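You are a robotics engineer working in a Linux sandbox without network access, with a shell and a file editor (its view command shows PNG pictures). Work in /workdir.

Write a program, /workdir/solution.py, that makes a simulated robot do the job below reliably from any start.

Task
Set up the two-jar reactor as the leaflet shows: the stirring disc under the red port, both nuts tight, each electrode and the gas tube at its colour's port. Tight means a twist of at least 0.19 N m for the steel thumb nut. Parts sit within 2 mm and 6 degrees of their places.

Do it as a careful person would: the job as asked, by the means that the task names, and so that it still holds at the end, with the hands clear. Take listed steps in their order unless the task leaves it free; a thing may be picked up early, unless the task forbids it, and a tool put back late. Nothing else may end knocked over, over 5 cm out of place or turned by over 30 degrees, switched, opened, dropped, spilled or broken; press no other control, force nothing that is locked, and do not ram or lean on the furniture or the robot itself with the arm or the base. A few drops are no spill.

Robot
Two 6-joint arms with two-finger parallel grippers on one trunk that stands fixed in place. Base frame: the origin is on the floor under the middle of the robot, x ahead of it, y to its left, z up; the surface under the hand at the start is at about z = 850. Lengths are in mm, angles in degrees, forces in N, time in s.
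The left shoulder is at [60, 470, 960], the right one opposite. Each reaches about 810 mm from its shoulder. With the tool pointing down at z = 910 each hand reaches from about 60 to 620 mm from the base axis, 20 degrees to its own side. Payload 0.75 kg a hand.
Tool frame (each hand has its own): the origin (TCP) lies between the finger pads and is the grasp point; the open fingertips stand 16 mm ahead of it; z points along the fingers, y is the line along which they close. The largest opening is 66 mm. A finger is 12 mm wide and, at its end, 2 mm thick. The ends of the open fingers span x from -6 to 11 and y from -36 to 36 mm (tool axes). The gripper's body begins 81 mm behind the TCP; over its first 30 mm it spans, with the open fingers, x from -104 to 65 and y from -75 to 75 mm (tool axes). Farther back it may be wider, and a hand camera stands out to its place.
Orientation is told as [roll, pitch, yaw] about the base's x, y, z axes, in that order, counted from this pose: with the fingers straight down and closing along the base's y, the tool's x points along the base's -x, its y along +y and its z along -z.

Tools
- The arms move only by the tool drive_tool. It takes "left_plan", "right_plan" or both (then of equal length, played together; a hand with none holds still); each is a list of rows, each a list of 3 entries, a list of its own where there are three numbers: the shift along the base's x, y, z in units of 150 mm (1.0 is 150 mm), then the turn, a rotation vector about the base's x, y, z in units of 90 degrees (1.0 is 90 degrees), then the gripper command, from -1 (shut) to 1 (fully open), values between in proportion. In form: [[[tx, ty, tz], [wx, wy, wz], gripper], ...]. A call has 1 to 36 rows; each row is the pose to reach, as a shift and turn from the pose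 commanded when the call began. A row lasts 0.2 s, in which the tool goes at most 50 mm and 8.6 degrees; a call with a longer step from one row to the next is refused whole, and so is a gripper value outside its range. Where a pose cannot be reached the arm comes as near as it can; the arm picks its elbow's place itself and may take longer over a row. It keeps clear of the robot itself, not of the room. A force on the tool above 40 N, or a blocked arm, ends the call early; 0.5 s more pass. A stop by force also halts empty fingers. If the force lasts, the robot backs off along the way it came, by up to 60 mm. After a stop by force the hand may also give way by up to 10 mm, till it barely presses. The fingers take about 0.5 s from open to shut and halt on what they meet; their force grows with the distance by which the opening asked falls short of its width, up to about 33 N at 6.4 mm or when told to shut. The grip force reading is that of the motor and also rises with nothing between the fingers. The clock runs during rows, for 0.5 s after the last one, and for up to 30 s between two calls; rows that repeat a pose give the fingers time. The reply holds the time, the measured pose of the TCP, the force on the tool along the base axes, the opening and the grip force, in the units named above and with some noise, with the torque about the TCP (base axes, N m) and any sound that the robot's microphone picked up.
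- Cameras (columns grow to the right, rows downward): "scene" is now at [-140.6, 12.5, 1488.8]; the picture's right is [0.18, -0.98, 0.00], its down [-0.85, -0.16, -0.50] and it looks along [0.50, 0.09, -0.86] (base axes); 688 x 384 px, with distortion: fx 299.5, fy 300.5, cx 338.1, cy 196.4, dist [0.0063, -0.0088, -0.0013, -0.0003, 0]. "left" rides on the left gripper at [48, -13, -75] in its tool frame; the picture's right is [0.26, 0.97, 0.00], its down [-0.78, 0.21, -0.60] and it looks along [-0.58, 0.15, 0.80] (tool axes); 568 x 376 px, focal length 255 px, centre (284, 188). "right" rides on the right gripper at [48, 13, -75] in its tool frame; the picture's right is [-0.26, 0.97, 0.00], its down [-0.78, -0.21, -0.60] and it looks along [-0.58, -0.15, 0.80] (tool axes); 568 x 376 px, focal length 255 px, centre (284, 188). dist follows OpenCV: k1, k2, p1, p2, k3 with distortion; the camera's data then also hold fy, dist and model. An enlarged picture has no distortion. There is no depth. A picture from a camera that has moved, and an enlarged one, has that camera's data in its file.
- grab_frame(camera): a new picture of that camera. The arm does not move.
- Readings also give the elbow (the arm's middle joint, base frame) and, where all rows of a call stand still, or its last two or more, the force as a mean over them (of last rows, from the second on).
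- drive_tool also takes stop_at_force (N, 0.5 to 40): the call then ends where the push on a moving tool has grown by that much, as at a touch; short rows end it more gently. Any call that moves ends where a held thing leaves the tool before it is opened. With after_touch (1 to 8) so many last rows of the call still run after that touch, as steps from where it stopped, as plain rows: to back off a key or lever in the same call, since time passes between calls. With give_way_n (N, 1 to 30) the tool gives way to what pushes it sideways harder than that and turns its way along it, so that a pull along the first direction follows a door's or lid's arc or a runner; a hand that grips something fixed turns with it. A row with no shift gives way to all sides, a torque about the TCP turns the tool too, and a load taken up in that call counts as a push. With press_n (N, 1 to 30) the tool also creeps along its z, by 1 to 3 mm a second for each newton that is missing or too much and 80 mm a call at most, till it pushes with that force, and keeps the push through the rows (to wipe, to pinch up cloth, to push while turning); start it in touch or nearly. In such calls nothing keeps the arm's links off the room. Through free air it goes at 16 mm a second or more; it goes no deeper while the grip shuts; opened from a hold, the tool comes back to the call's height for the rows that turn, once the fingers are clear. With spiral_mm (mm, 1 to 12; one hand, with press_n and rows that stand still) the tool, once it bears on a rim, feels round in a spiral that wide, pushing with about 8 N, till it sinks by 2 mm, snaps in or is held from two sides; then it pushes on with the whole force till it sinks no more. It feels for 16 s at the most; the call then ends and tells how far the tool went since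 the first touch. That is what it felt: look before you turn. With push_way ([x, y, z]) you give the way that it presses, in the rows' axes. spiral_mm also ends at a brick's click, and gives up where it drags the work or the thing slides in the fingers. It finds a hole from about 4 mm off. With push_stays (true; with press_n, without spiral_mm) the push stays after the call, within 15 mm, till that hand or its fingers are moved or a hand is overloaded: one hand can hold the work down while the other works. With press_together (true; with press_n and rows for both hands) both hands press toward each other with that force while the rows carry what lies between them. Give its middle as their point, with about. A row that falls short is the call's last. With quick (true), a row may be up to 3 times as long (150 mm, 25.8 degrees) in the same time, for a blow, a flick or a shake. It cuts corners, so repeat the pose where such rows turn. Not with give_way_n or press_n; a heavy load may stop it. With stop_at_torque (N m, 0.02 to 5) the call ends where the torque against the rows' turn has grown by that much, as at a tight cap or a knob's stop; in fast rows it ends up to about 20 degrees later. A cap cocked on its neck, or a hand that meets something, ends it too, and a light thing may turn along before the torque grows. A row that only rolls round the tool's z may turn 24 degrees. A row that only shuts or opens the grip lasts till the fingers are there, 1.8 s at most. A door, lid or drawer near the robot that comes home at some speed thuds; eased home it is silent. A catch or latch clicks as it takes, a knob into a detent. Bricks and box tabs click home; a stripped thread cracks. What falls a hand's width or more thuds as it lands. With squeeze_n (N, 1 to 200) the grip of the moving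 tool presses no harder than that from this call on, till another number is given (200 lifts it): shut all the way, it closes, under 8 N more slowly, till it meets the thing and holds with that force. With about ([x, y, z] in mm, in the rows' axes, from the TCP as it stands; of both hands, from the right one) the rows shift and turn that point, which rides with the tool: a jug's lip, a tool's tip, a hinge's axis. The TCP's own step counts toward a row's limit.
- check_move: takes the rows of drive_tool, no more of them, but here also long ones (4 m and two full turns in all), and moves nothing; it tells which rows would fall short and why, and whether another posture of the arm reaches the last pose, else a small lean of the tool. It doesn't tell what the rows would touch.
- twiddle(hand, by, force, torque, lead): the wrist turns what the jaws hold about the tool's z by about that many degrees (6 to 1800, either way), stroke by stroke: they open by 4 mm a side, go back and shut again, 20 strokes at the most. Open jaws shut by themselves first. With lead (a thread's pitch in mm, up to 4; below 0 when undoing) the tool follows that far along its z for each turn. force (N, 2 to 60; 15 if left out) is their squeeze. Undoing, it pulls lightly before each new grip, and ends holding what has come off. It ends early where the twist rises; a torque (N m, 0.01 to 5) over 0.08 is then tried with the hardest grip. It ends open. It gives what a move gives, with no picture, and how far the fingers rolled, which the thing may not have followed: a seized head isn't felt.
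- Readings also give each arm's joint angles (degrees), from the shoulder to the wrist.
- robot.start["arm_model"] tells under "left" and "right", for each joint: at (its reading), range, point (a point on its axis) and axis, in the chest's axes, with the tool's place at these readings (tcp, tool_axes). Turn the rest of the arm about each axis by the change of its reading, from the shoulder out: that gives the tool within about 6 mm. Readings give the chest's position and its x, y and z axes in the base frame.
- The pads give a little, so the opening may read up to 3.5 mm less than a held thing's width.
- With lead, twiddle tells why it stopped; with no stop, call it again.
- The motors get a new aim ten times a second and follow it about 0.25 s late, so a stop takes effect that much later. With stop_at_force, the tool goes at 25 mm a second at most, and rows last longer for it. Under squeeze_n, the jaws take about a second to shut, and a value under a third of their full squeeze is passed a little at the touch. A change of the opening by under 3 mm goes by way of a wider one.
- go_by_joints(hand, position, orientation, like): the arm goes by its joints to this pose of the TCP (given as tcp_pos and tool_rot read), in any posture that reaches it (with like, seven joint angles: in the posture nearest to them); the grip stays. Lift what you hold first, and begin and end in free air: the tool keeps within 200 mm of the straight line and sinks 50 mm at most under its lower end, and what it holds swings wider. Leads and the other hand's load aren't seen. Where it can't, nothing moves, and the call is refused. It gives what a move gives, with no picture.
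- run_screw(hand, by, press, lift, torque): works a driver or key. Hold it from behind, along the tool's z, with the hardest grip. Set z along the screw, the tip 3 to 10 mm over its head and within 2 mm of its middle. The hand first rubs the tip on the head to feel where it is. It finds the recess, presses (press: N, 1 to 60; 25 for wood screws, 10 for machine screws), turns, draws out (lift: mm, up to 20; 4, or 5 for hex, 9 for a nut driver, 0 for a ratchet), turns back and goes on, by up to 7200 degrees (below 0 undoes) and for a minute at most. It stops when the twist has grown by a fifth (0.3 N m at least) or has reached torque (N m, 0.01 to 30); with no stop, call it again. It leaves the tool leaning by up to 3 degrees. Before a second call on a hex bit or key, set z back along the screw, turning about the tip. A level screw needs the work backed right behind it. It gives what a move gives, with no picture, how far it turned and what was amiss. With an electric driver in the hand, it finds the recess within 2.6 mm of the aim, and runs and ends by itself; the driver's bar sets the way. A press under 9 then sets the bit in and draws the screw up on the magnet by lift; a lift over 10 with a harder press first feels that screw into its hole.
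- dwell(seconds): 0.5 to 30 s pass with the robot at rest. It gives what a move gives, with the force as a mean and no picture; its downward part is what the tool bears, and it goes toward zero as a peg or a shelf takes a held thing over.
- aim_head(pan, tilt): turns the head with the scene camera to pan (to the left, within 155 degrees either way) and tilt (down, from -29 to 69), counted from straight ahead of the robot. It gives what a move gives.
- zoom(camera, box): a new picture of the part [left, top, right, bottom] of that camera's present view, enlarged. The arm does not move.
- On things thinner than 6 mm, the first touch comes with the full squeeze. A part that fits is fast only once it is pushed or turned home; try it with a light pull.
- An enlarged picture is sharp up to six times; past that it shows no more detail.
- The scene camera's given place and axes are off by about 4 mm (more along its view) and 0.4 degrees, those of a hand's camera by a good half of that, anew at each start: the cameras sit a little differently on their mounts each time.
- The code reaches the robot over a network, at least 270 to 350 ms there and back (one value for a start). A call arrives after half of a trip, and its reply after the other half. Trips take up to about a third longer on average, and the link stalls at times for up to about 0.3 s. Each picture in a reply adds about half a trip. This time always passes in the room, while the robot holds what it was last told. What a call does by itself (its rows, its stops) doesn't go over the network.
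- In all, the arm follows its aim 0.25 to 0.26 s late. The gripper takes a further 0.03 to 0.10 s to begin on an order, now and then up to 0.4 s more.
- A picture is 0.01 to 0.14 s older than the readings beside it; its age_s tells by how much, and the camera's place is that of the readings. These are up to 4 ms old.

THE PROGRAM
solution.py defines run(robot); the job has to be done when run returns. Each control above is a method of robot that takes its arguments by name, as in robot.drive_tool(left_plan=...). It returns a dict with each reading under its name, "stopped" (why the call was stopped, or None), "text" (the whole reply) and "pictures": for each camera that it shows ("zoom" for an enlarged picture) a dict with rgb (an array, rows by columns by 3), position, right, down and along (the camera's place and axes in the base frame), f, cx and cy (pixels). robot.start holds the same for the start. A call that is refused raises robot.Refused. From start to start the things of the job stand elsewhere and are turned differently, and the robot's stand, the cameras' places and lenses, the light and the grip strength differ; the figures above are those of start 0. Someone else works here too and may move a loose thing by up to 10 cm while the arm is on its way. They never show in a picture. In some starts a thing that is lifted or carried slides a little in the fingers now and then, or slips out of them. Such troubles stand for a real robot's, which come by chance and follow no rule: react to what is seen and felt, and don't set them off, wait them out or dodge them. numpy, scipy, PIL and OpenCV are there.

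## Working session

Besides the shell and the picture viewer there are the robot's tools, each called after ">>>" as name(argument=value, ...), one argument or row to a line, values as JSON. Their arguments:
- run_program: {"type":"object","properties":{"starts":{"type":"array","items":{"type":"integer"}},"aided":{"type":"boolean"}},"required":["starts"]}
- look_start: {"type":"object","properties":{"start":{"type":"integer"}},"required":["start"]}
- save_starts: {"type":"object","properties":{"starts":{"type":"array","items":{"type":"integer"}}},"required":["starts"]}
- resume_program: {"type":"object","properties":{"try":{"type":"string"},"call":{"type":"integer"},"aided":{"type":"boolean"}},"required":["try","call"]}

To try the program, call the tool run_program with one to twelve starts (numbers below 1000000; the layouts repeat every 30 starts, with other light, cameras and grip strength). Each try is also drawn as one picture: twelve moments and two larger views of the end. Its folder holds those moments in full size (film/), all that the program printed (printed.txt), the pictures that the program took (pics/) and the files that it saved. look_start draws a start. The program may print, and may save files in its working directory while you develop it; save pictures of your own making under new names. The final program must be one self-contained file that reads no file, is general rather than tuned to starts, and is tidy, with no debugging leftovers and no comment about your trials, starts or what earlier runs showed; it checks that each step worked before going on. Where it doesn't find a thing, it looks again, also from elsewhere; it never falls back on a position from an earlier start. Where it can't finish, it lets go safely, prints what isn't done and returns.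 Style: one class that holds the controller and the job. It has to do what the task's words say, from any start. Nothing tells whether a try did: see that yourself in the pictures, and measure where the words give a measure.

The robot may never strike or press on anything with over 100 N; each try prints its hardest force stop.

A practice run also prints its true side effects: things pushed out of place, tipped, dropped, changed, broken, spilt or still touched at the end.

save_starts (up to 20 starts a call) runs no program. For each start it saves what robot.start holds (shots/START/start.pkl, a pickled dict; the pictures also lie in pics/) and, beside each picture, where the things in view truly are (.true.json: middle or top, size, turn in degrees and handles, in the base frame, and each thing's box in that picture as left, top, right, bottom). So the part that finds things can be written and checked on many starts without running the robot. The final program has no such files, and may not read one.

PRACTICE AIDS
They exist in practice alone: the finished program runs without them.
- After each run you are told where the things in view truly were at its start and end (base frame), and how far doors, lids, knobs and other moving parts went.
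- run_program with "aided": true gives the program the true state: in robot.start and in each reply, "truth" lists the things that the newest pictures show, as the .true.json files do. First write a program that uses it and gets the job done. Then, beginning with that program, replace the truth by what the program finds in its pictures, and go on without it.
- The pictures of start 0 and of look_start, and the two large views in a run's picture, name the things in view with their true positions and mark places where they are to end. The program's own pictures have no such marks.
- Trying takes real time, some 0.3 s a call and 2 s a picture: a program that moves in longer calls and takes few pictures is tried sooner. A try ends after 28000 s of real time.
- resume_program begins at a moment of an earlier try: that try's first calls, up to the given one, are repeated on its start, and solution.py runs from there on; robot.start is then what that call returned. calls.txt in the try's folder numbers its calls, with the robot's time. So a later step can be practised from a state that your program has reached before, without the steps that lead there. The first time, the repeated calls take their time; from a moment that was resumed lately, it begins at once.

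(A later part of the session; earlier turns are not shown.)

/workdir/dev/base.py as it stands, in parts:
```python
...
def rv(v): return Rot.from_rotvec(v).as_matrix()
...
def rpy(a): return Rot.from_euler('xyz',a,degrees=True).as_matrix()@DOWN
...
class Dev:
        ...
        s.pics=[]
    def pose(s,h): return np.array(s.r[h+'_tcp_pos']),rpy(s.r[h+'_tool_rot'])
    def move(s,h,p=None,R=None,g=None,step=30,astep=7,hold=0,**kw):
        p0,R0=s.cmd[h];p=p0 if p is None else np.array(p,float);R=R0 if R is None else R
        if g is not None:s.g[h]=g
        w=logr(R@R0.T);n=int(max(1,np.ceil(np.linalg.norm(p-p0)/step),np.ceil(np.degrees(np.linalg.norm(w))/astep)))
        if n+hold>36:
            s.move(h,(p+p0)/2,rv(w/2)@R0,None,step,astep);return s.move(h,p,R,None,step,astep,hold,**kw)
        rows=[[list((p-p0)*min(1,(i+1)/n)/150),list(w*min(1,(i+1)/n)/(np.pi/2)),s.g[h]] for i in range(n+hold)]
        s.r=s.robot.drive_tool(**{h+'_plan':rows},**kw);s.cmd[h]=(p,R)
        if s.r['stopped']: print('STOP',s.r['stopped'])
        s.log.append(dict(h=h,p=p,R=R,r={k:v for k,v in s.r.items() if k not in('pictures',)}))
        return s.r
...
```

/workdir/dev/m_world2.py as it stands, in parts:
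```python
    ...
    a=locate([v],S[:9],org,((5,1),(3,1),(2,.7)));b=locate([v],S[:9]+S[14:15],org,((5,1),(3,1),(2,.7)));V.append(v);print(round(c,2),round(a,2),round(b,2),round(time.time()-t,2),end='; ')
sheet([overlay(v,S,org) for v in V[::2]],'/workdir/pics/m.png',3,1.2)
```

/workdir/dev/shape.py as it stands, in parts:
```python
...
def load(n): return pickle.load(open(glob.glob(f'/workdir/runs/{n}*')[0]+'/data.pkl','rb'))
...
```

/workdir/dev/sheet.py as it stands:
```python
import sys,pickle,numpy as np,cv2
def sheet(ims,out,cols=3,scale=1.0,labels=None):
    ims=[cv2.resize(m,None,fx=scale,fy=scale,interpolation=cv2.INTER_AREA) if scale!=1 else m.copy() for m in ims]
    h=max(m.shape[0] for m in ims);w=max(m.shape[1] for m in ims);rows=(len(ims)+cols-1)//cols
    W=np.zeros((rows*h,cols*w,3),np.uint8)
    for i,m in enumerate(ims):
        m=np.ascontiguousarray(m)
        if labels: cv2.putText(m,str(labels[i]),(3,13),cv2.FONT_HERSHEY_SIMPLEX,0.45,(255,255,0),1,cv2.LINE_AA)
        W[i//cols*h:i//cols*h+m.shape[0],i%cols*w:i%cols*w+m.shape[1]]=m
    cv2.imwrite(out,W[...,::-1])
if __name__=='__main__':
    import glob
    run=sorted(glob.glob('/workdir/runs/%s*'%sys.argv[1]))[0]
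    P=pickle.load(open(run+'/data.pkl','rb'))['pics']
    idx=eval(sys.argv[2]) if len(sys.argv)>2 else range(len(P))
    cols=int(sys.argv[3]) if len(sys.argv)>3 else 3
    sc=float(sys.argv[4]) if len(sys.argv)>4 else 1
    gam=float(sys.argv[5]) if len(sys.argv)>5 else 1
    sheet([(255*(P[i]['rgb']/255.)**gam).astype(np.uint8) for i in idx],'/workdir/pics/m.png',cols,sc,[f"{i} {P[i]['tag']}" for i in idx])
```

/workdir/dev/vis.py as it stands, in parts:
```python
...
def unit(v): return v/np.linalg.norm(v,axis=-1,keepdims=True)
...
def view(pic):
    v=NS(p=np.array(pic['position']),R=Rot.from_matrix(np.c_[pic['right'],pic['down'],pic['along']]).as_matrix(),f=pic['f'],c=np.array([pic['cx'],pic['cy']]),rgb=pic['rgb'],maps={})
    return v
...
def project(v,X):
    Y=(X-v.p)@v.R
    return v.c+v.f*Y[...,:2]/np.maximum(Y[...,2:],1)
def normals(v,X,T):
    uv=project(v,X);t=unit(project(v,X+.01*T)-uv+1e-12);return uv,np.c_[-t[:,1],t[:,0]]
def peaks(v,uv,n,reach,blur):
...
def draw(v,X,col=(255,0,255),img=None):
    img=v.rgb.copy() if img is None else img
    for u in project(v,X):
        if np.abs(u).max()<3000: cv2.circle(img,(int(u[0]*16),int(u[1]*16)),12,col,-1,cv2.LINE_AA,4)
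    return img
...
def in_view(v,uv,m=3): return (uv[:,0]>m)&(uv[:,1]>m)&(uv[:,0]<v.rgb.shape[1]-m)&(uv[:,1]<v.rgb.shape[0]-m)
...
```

```bash
cd /workdir/dev; cat > m_finger.py <<'E'
from shape import *
from base import rpy
from scipy.linalg import block_diag
items=[]
def add(pic,r,h,key):
    v=view(pic);R=rpy(r[h+'_tool_rot']);v.p=(v.p-r[h+'_tcp_pos'])@R;v.R=R.T@v.R;v.h=h;v.w=r[h+'_grip_width'];v.key=key;items.append(v)
for p in load('007')['pics'][:16]: add(p,p['r'],p['cam'],(0,p['cam']))
for i in range(1,20):
    s=pickle.load(open(f'/workdir/shots/{i}/start.pkl','rb'))
    for h in('left','right'): add(s['pictures'][h],s,h,(i,h))
N={}
for h in('left','right'):
    vs=[v for v in items if v.h==h];N[h]=(np.mean([v.p for v in vs],0),Rot.from_matrix([v.R for v in vs]).mean().as_matrix());print(h,N[h][0],np.round(N[h][1].T,4).tolist())
keys=sorted({v.key for v in items});X={k:np.zeros(6) for k in keys}
par=dict(xa=7.8,xb=-1.8,t=1.5,kbx=-.375,kby=.03,kfx=.235,kfy=.47,zb=16,ya=0)
def wire(p,w):
    L=[]
    for s in(-1,1):
        A=np.array([p['xa'],s*(w/2+p['ya']),16]);B=np.array([p['xb'],s*(w/2+p['ya']),p['zb']]);C=A+[0,s*p['t'],0]
        L+=[(A+.15*(B-A),A+.85*(B-A),5),(B+[p['kbx']*2,s*p['kby']*2,-2],B+[p['kbx']*55,s*p['kby']*55,-55],25),(C+[p['kfx']*2,s*p['kfy']*2,-2],C+[p['kfx']*28,s*p['kfy']*28,-28],20)]
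    return np.vstack([np.linspace(a,b,n) for a,b,n in L]),np.vstack([np.tile(unit(b-a),(n,1)) for a,b,n in L])
def setv(v,x): v.p=N[v.h][0]+x[:3];v.R=rv(x[3:])@N[v.h][1]
names=list(par);nf=len(names)
for reach,blur in((16,2),(16,2),(12,1.5),(10,1.5),(8,1.2),(6,1),(4,1),(3,1),(2,.8),(2,.8),(1.5,.8),(1.5,.8)):
    H=block_diag(np.diag([1,1,1,400,400,400,400,1,1.]),*[np.diag([.25,.25,.25,7e4,7e4,7e4])]*len(keys));b=-H@np.r_[np.zeros(nf),np.concatenate([X[k] for k in keys])];res=[]
    for v in items:
        if v.w<20: continue
        setv(v,X[v.key]);P,T=wire(par,v.w);k=in_view(v,project(v,P));uv,n=normals(v,P[k],T[k]);off,w=peaks(v,uv,n,reach+1,blur);s=w/(1+(off/reach*1.5)**2)**2;j=s.argmax(1);i=np.arange(len(j));s=s[i,j];r=np.where(s>0,off[i,j],0);res+=list(r[s>0])
        Jm=np.zeros((len(r),len(b)));o=nf+6*keys.index(v.key)
        for c,f in enumerate(names): Jm[:,c]=((project(v,wire(dict(par,**{f:par[f]+1e-4}),v.w)[0][k])-uv)*n).sum(1)/1e-4
        for c in range(6):
            setv(v,X[v.key]+1e-5*np.eye(6)[c]);Jm[:,o+c]=((project(v,P[k])-uv)*n).sum(1)/1e-5
        s=s/reach**2;H+=Jm.T@(Jm*s[:,None]);b+=Jm.T@(s*r)
    d=np.linalg.solve(H,b)
    for c,f in enumerate(names):par[f]+=d[c]
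    for c,k in enumerate(keys):X[k]+=d[nf+6*c:][:6]
print(np.median(np.abs(res)),{k:round(float(x),3) for k,x in par.items()})
A=np.array([X[k] for k in keys]);A[:,3:]*=57.3;print(A.mean(0),A.std(0))
for k in keys:
    if k[0] in(0,1,9):print(k,X[k][:3],X[k][3:]*57.3)
ims=[]
for v in [items[i] for i in(0,1,5,9,20,31)]: setv(v,X[v.key]);ims.append(draw(v,wire(par,v.w)[0]))
sheet(ims,'/workdir/pics/m.png',3)
E
time python3 m_finger.py
```

```text
left [ 47.43 -12.66 -75.56] [[0.2558, 0.9667, 0.0003], [-0.7756, 0.2054, -0.5968], [-0.577, 0.1525, 0.8024]]
right [ 47.92  12.66 -74.12] [[-0.2562, 0.9666, 0.0], [-0.7756, -0.2055, -0.5968], [-0.5768, -0.1529, 0.8024]]
0.12400693386500806 {'xa': 8.558, 'xb': -1.165, 't': 2.19, 'kbx': -0.361, 'kby': 0.1, 'kfx': 0.202, 'kfy': 0.428, 'zb': 16.124, 'ya': -0.113}
[ 0.    0.05 -0.19 -0.02 -0.   -0.  ] [1.92 1.16 2.12 0.09 0.07 0.11]
(0, 'left') [ 1.01  1.41 -2.83] [-0.07  0.19 -0.17]
(0, 'right') [-0.47 -0.77  0.75] [ 0.08  0.14 -0.11]
(1, 'left') [3.32 0.77 0.09] [-0.12  0.03  0.06]
(1, 'right') [ 1.43 -0.71 -0.61] [-0.03 -0.03  0.08]
(9, 'left') [-1.86  1.54  2.14] [-0.15 -0.05  0.04]
(9, 'right') [-3.59 -1.49  1.75] [-0.08 -0.07  0.26]
real	0m18.365s
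user	0m32.570s
sys	0m1.234s
```

View /workdir/pics/m.png

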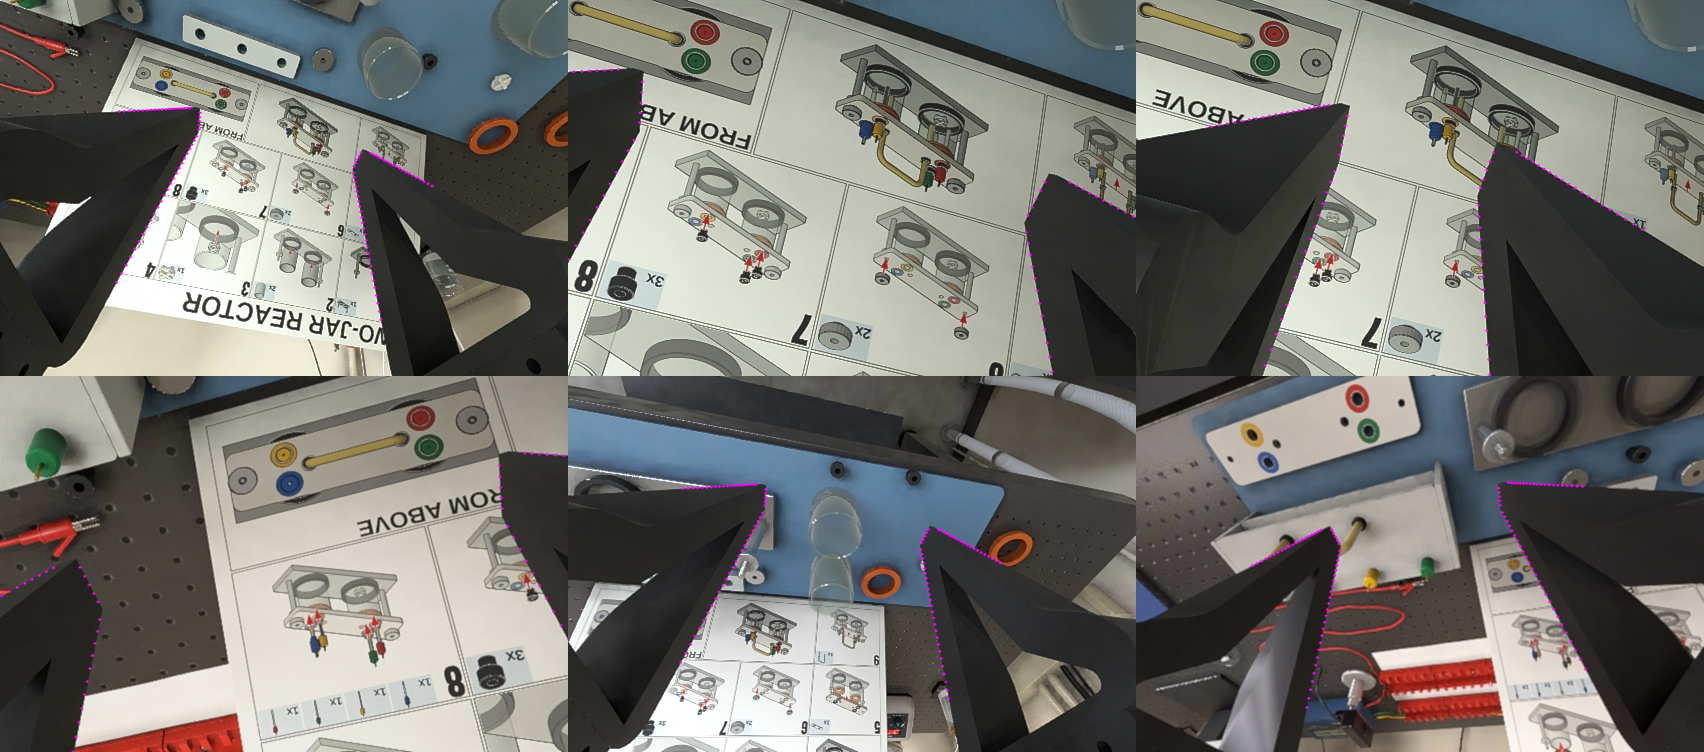

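```bash
cd /workdir; ls; ls dev runs; wc -l dev/*.py; cat solution.py
```

```text
dev
pics
runs
shots
solution.py
start0
dev:
__pycache__
a1.py
a2.py
a3.py
a4.py
base.py
m_finger.py
m_lid.py
m_stand.py
m_world.py
m_world2.py
m_world3.py
poses.pkl
shape.py
sheet.py
vis.py

runs:
002_start0
003_start0
004_start0
005_start0
006_start0
006_start1
006_start9
007_start0
008_start0
008_start1
008_start9
    9 dev/a1.py
    7 dev/a2.py
   27 dev/a3.py
   30 dev/a4.py
   80 dev/base.py
   43 dev/m_finger.py
   31 dev/m_lid.py
   16 dev/m_stand.py
   21 dev/m_world.py
    9 dev/m_world2.py
   24 dev/m_world3.py
   69 dev/shape.py
   19 dev/sheet.py
  121 dev/vis.py
  506 total
import sys,os,time
sys.path.insert(0,'/workdir/dev')
from base import *
np.set_printoptions(precision=2,suppress=True,linewidth=200,floatmode='fixed',sign=' ')
def run(robot):
    d=Dev(robot);h='left';A=Arm(robot.start['arm_model'][h])
    d.move(h,d.cmd[h][0]*[1,1,0]+[0,0,1130]);d.move('right',[230,-400,1130],tool(0))
    mode={266.5:0,349.1:1,350.2:2}[robot.start['left_tcp_pos'][0]]
    def q_of(p,R): return A.ik(p,R,np.array(d.r[h+'_joint angles'])[J])[0]
    f=open('out.txt','w')
    if mode==0:
        for P in ([270,90,1040],[270,90,1020],[270,90,1040],[290,110,1040],[250,70,1040]):
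            d.move(h,P,tool(-20));qc=q_of(*d.cmd[h])
            for k in range(7):
                print(P,d.r['time_s'],d.pose(h)[0]-P,q_of(*d.pose(h))-qc,file=f);d.r=robot.dwell(seconds=[.5,.5,1,2,4,8,.5][k])
    else:
        rng=np.random.default_rng(0)
        for t in range(12):
            P=np.array([270,90,1030.])+rng.uniform(-25,25,3);R=tool(-40,[0,30][t%2]);d.move(h,P+[0,0,20],R);d.move(h,P,R);qt=q_of(P,R);out=[]
            for k in range(7):
                p,Rm=d.pose(h);out.append(p-P)
                if mode==1:
                    d.move(h,d.cmd[h][0]+P-p,R@Rm.T@d.cmd[h][1])
                else:
                    q=q_of(p,Rm);qc=q_of(*d.cmd[h]);e=qt-q;band=np.array([.2,.3,.3,.2,.2,.2]);sag=np.array([0,.1,.3,0,0,0])
                    lead=(qc-q+sag)*np.sign(e)
                    qn=np.where(np.abs(e)>.04,q-sag+np.sign(e)*np.maximum(lead,band)+e,qc)
                    p1,R1=A.fk(qn);d.move(h,p1,R1)
                print('   ',q_of(*d.pose(h))-qt,q_of(*d.pose(h))-q_of(*d.cmd[h]),file=f)
            print(' '.join('%.1f/%.1f'%(np.hypot(*o[:2]),o[2]) for o in out),file=f)
    f.close();d.save()
```

```bash
cd /workdir; cat dev/base.py; cat dev/vis.py
```

```text
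import numpy as np, cv2, pickle
from scipy.spatial.transform import Rotation as Rot
DOWN=np.diag([-1.,1.,-1.])
def rv(v): return Rot.from_rotvec(v).as_matrix()
def logr(R): return Rot.from_matrix(R).as_rotvec()
def rz(d): return rv([0,0,np.radians(d)])
def ry(d): return rv([0,np.radians(d),0])
def rx(d): return rv([np.radians(d),0,0])
def rpy(a): return Rot.from_euler('xyz',a,degrees=True).as_matrix()@DOWN
def to_rpy(R): return Rot.from_matrix(R@DOWN).as_euler('xyz',degrees=True)
def tool(yaw,tilt=0,flip=False):
    R=rz(yaw)@ry(-tilt)@DOWN
    return R@rz(180) if flip else R
J=[0,1,3,4,5,6]
class Arm:
    def __init__(s,m,chest=(0,0,960)):
        s.at=np.array(m['at'])[J]; s.pt=np.array(m['point'])[J]+chest; s.ax=np.array(m['axis'])[J]
        s.ax/=np.linalg.norm(s.ax,axis=1)[:,None]
        s.rng=np.array(m['range'])[J]; s.p=np.array(m['tcp'])+chest; s.R=Rot.from_matrix(np.array(m['tool_axes']).T).as_matrix()
    def fk(s,q,jac=False):
        R=np.eye(3);t=np.zeros(3);A=[];P=[]
        for i in range(6):
            A.append(R@s.ax[i]);P.append(R@s.pt[i]+t)
            Ri=rv(s.ax[i]*np.radians(q[i]-s.at[i]))
            t=t+R@(s.pt[i]-Ri@s.pt[i]);R=R@Ri
        p=R@s.p+t
        if jac:
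            A=np.array(A);P=np.array(P)
            return p,R@s.R,np.vstack([np.cross(A,p-P).T,A.T]),P
        return p,R@s.R
    def ik(s,p,R,q):
        q=np.array(q,float)
        for _ in range(60):
            pp,RR,Jm,_=s.fk(q,True)
            e=np.r_[p-pp,200*logr(R@RR.T)];Jm[3:]*=200
            if np.abs(e).max()<1e-3: break
            d=np.degrees(np.linalg.solve(Jm.T@Jm+4*np.eye(6),Jm.T@e))
            q=np.clip(q+d*min(1,15/np.abs(d).max()),s.rng[:,0],s.rng[:,1])
        return q,np.abs(e).max()
class Dev:
    def __init__(s,robot):
        s.robot=robot;s.r=robot.start;s.log=[]
        s.cmd={h:s.pose(h) for h in('left','right')};s.g={'left':1,'right':1}
        s.pics=[]
    def pose(s,h): return np.array(s.r[h+'_tcp_pos']),rpy(s.r[h+'_tool_rot'])
    def move(s,h,p=None,R=None,g=None,step=30,astep=7,hold=0,**kw):
        p0,R0=s.cmd[h];p=p0 if p is None else np.array(p,float);R=R0 if R is None else R
        if g is not None:s.g[h]=g
        w=logr(R@R0.T);n=int(max(1,np.ceil(np.linalg.norm(p-p0)/step),np.ceil(np.degrees(np.linalg.norm(w))/astep)))
        if n+hold>36:
            s.move(h,(p+p0)/2,rv(w/2)@R0,None,step,astep);return s.move(h,p,R,None,step,astep,hold,**kw)
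        rows=[[list((p-p0)*min(1,(i+1)/n)/150),list(w*min(1,(i+1)/n)/(np.pi/2)),s.g[h]] for i in range(n+hold)]
        s.r=s.robot.drive_tool(**{h+'_plan':rows},**kw);s.cmd[h]=(p,R)
        if s.r['stopped']: print('STOP',s.r['stopped'])
        s.log.append(dict(h=h,p=p,R=R,r={k:v for k,v in s.r.items() if k not in('pictures',)}))
        return s.r
    def pic(s,cam,tag='',box=None):
        r=s.robot.grab_frame(camera=cam) if box is None else s.robot.zoom(camera=cam,box=[float(b) for b in box])
        p=dict(r['pictures'][cam if box is None else 'zoom']);p['tag']=tag;p['cam']=cam;p['box']=box;p['r']={k:v for k,v in s.r.items() if k!='pictures'};p['truth']=r.get('truth')
        s.pics.append(p);return p
    def save(s):
        pickle.dump(dict(log=s.log,pics=s.pics,start={k:v for k,v in s.robot.start.items() if k!='pictures'}),open('data.pkl','wb'))
def proj(p,X):
    X=np.atleast_2d(X)-p['position'];z=X@p['along']
    return np.c_[p['cx']+p['f']*(X@p['right'])/z,p['cy']+p.get('fy',p['f'])*(X@p['down'])/z]
def zoom_at(d,cam,X,half,tag):
    p0,R0=d.pose(cam);s=1 if cam=='left' else -1
    c=dict(position=p0+R0@[48,-13*s,-75],right=R0@[0.26*s,0.97,0],down=R0@[-0.78,0.21*s,-0.6],along=R0@[-0.58,0.15*s,0.8],f=255.3,cx=284,cy=188)
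    u,v=proj(c,X)[0];z=(np.array(X)-c['position'])@c['along']
    hh=max(31.4,255.3*half/z);hw=hh*568/376
    u=np.clip(u,hw,568-hw);v=np.clip(v,hh,376-hh)
    return d.pic(cam,tag,[u-hw,v-hh,u+hw,v+hh])
def aim(d,h,X,dist,yaw,elev,off=22):
    """camera looks at X from azimuth yaw, elev degrees from vertical; X lies off degrees above picture centre"""
    R=tool(yaw,elev-(36-off));s=1 if h=='left' else -1
    ray=rz(yaw)@ry(-elev)@[0,0,-1]
    c=np.array(X)-dist*ray
    p=c-R@[48,-13*s,-75]
    print(h,np.round(p))
    d.move(h,p,R,hold=2)
import numpy as np, cv2
from types import SimpleNamespace as NS
from scipy.spatial.transform import Rotation as Rot
def rv(v): return Rot.from_rotvec(v).as_matrix()
def unit(v): return v/np.linalg.norm(v,axis=-1,keepdims=True)
def tube(r,z0,z1,bore=0,x=0,y=0,**k): return NS(kind='tube',a=np.array([x,y,z0],float),b=np.array([x,y,z1],float),r=r,bore=bore,**k)
def rod(a,b,r): return NS(kind='rod',a=np.array(a,float),b=np.array(b,float),r=r,bore=0)
def ring(r,z,x=0,y=0): return NS(kind='ring',a=np.array([x,y,z],float),r=r)
def box(lo,hi,cut=0): return NS(kind='box',a=np.array(lo,float),b=np.array(hi,float),cut=cut)
def outline(solids,eye,n=24,M=None):
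    P=[];T=[];ID=[]
    def cnt(m):
        if M is None: return m
        if len(M)<=len(P): M.append(m)
        return M[len(P)]
    def circle(c,r,u,v,i):
        m=cnt(int(n*np.sqrt(abs(r)/5)));t=np.arange(m)[:,None]*2*np.pi/m
        P.append(c+r*(np.cos(t)*u+np.sin(t)*v));T.append(np.cos(t)*v-np.sin(t)*u);ID.append(np.full(m,i))
    def line(a,b,i,cut=0):
        L=np.linalg.norm(b-a)
        if cut and L<2*cut+1: return
        m=cnt(int(max(2,n/8*np.sqrt(L))));t=cut/L+(1-2*cut/L)*(np.arange(m)[:,None]+.5)/m
        P.append(a+t*(b-a));T.append(np.tile((b-a)/L,(m,1)));ID.append(np.full(m,i))
    for i,s in enumerate(solids):
        if s.kind=='ring': circle(s.a,s.r,*np.eye(3)[:2],i)
        elif s.kind=='box':
            for k in range(3):
                for c1 in (s.a,s.b):
                    for c2 in (s.a,s.b):
                        a=np.zeros(3);a[(k+1)%3]=c1[(k+1)%3];a[(k+2)%3]=c2[(k+2)%3];b=a.copy();a[k]=s.a[k];b[k]=s.b[k]
                        line(a,b,i,s.cut)
        else:
            w=unit(s.b-s.a);d=eye-s.a;d=d-(d@w)*w;D=np.linalg.norm(d);u=d/D;v=np.cross(w,u)
            if s.kind=='tube':
                for c in (s.a,s.b):
                    for r in (s.r,s.bore):
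                        if r: circle(c,r,*np.eye(3)[:2],i)
            if D>s.r or M is not None:
                c=min(s.r/D,.999)
                for sg in(-1,1):
                    o=s.r*(c*u+sg*np.sqrt(1-c*c)*v);line(s.a+o,s.b+o,i)
    return np.vstack(P),np.vstack(T),np.concatenate(ID)
def blocked(solids,eye,P,slack=.4):
    d=P-eye;L=np.linalg.norm(d,axis=1);d=d/L[:,None];d=np.where(np.abs(d)<1e-9,1e-9,d);hit=np.zeros(len(P),bool)
    for s in solids:
        if s.kind=='ring':continue
        if s.kind=='box':
            t0=(s.a-eye)/d;t1=(s.b-eye)/d
            lo=np.minimum(t0,t1).max(1);hi=np.minimum(np.maximum(t0,t1).min(1),L)
            hit|=hi-np.maximum(lo,0)>slack
        else:
            H=np.linalg.norm(s.b-s.a);w=(s.b-s.a)/H;e=eye-s.a;ez=e@w;dz=d@w+1e-12;e=e-ez*w;dd=d-dz[:,None]*w
            lo=np.maximum(np.minimum(-ez/dz,(H-ez)/dz),0);hi=np.minimum(np.maximum(-ez/dz,(H-ez)/dz),L)
            A=(dd*dd).sum(1)+1e-12;B=dd@e
            def inside(r):
                h=np.sqrt(np.maximum(B*B-A*(e@e-r*r),0))
                return np.maximum(np.minimum((-B+h)/A,hi)-np.maximum((-B-h)/A,lo),0)
            hit|=inside(s.r-.05)-(inside(s.bore+.05) if s.bore else 0)>slack
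    return hit
def view(pic):
    v=NS(p=np.array(pic['position']),R=Rot.from_matrix(np.c_[pic['right'],pic['down'],pic['along']]).as_matrix(),f=pic['f'],c=np.array([pic['cx'],pic['cy']]),rgb=pic['rgb'],maps={})
    return v
def edge_map(v,blur):
    if blur not in v.maps:
        g=cv2.GaussianBlur(np.sqrt(v.rgb.astype(np.float32)+8),(0,0),blur)
        gx=cv2.Scharr(g,cv2.CV_32F,1,0)/32;gy=cv2.Scharr(g,cv2.CV_32F,0,1)/32
        C=(gx*gx-gy*gy).sum(2);S=2*(gx*gy).sum(2);M=np.hypot(C,S)
        v.maps[blur]=np.dstack([C,S])/(6*np.median(M)+1e-4/blur**2)
    return v.maps[blur]
def project(v,X):
    Y=(X-v.p)@v.R
    return v.c+v.f*Y[...,:2]/np.maximum(Y[...,2:],1)
def normals(v,X,T):
    uv=project(v,X);t=unit(project(v,X+.01*T)-uv+1e-12);return uv,np.c_[-t[:,1],t[:,0]]
def peaks(v,uv,n,reach,blur):
    k=np.arange(-reach,reach+.1,.5);pts=(uv[:,None]+k[None,:,None]*n[:,None]).astype(np.float32)
    m=cv2.remap(edge_map(v,blur),pts[...,0],pts[...,1],cv2.INTER_CUBIC)
    g=m[...,0]*(n[:,:1]**2-n[:,1:]**2)+m[...,1]*2*n[:,:1]*n[:,1:]
    mag=np.hypot(m[...,0],m[...,1]);a,b,c=g[:,:-2],g[:,1:-1],g[:,2:]
    ok=(b>a)&(b>=c)&(b>.75*mag[:,1:-1])
    off=k[1:-1]+.25*(a-c)/np.minimum(a-2*b+c,-1e-9)
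    s=np.sqrt(np.maximum(b,0))
    return np.where(ok,off,1e3),np.where(ok,s*s/(s*s+1.5)*(1+.15*np.log1p(s)),0)
def draw(v,X,col=(255,0,255),img=None):
    img=v.rgb.copy() if img is None else img
    for u in project(v,X):
        if np.abs(u).max()<3000: cv2.circle(img,(int(u[0]*16),int(u[1]*16)),12,col,-1,cv2.LINE_AA,4)
    return img
def shift_search(v,uv,n,reach,blur):
    m=edge_map(v,blur);m=m/(np.hypot(m[...,0],m[...,1])+2)[...,None]
    m=np.pad(m,((reach,reach),(reach,reach),(0,0)));sc=np.zeros((2*reach+1,)*2,np.float32)
    for (x,y),(a,b) in zip(np.round(uv).astype(int),n):
        w=m[y:y+2*reach+1,x:x+2*reach+1];sc+=w[...,0]*(a*a-b*b)+w[...,1]*(2*a*b)
    y,x=np.unravel_index(sc.argmax(),sc.shape);return sc.max()/len(uv),np.array([x-reach,y-reach])
def in_view(v,uv,m=3): return (uv[:,0]>m)&(uv[:,1]>m)&(uv[:,0]<v.rgb.shape[1]-m)&(uv[:,1]<v.rgb.shape[0]-m)
def register(views,solids,R,p,info,steps,mask=None):
    """rigid motion (dR about p, dp) of the solids that lays their outline on the pictures' edges"""
    x=np.zeros(6);R0,p0=R,p
    for reach,blur in steps:
        obs=[]
        for v in views:
            eye=(v.p-p)@R;X,T,_=outline(solids,eye);k=in_view(v,project(v,X@R.T+p));X,T=X[k],T[k];k=~blocked(solids,eye,X);X,T=X[k],T[k]
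            if mask is not None: k=mask(v,X@R.T+p);X,T=X[k],T[k]
            if len(X):
                uv,n=normals(v,X@R.T+p,T@R.T);obs.append((v,X,uv,n,*peaks(v,uv,n,reach+1,blur)))
        for sig in (reach*.7,reach*.5,reach*.35):
            H=info.copy();b=-info@x;good=0;N=0
            for v,X,uv,n,off,w in obs:
                A=X@R.T;Y=(A+p-v.p)@v.R;r=off-((project(v,A+p)-uv)*n).sum(1)[:,None]
                s=w/(1+(r/sig)**2)**2;j=s.argmax(1);i=np.arange(len(j));s,r=s[i,j],r[i,j];r=np.where(s>0,r,0)
                g=v.f/Y[:,2:]*np.c_[n,-(n*Y[:,:2]).sum(1)/Y[:,2]]@v.R.T;Jm=np.c_[g,np.cross(A,g)]
                H+=Jm.T@(Jm*s[:,None])/(4*sig)**2;b+=Jm.T@(s*r)/(4*sig)**2;good+=(w[i,j]*(np.abs(r)<1)).sum();N+=len(j)
            x=x+np.linalg.solve(H,b);R=rv(x[3:])@R0;p=p0+x[:3]
    return R,p,good/max(N,1),H
def locate(views,solids,org,steps,sig=(20,20,20,.1,.1,.1),mask=None):
    R,p,sc,H=register(views,solids,np.eye(3),org,np.diag(1/np.array(sig)**2),steps,mask)
    for v in views: v.p=R.T@(v.p-p)+org;v.R=R.T@v.R
    return sc
def rectify(v,z,x0,x1,y0,y1,mm):
    xs=np.arange(x1,x0,-mm);ys=np.arange(y1,y0,-mm);X=np.dstack([*np.meshgrid(xs,ys,indexing='ij'),np.full((len(xs),len(ys)),z)])
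    uv=project(v,X).astype(np.float32);return cv2.remap(v.rgb,uv[...,0],uv[...,1],cv2.INTER_CUBIC)
```

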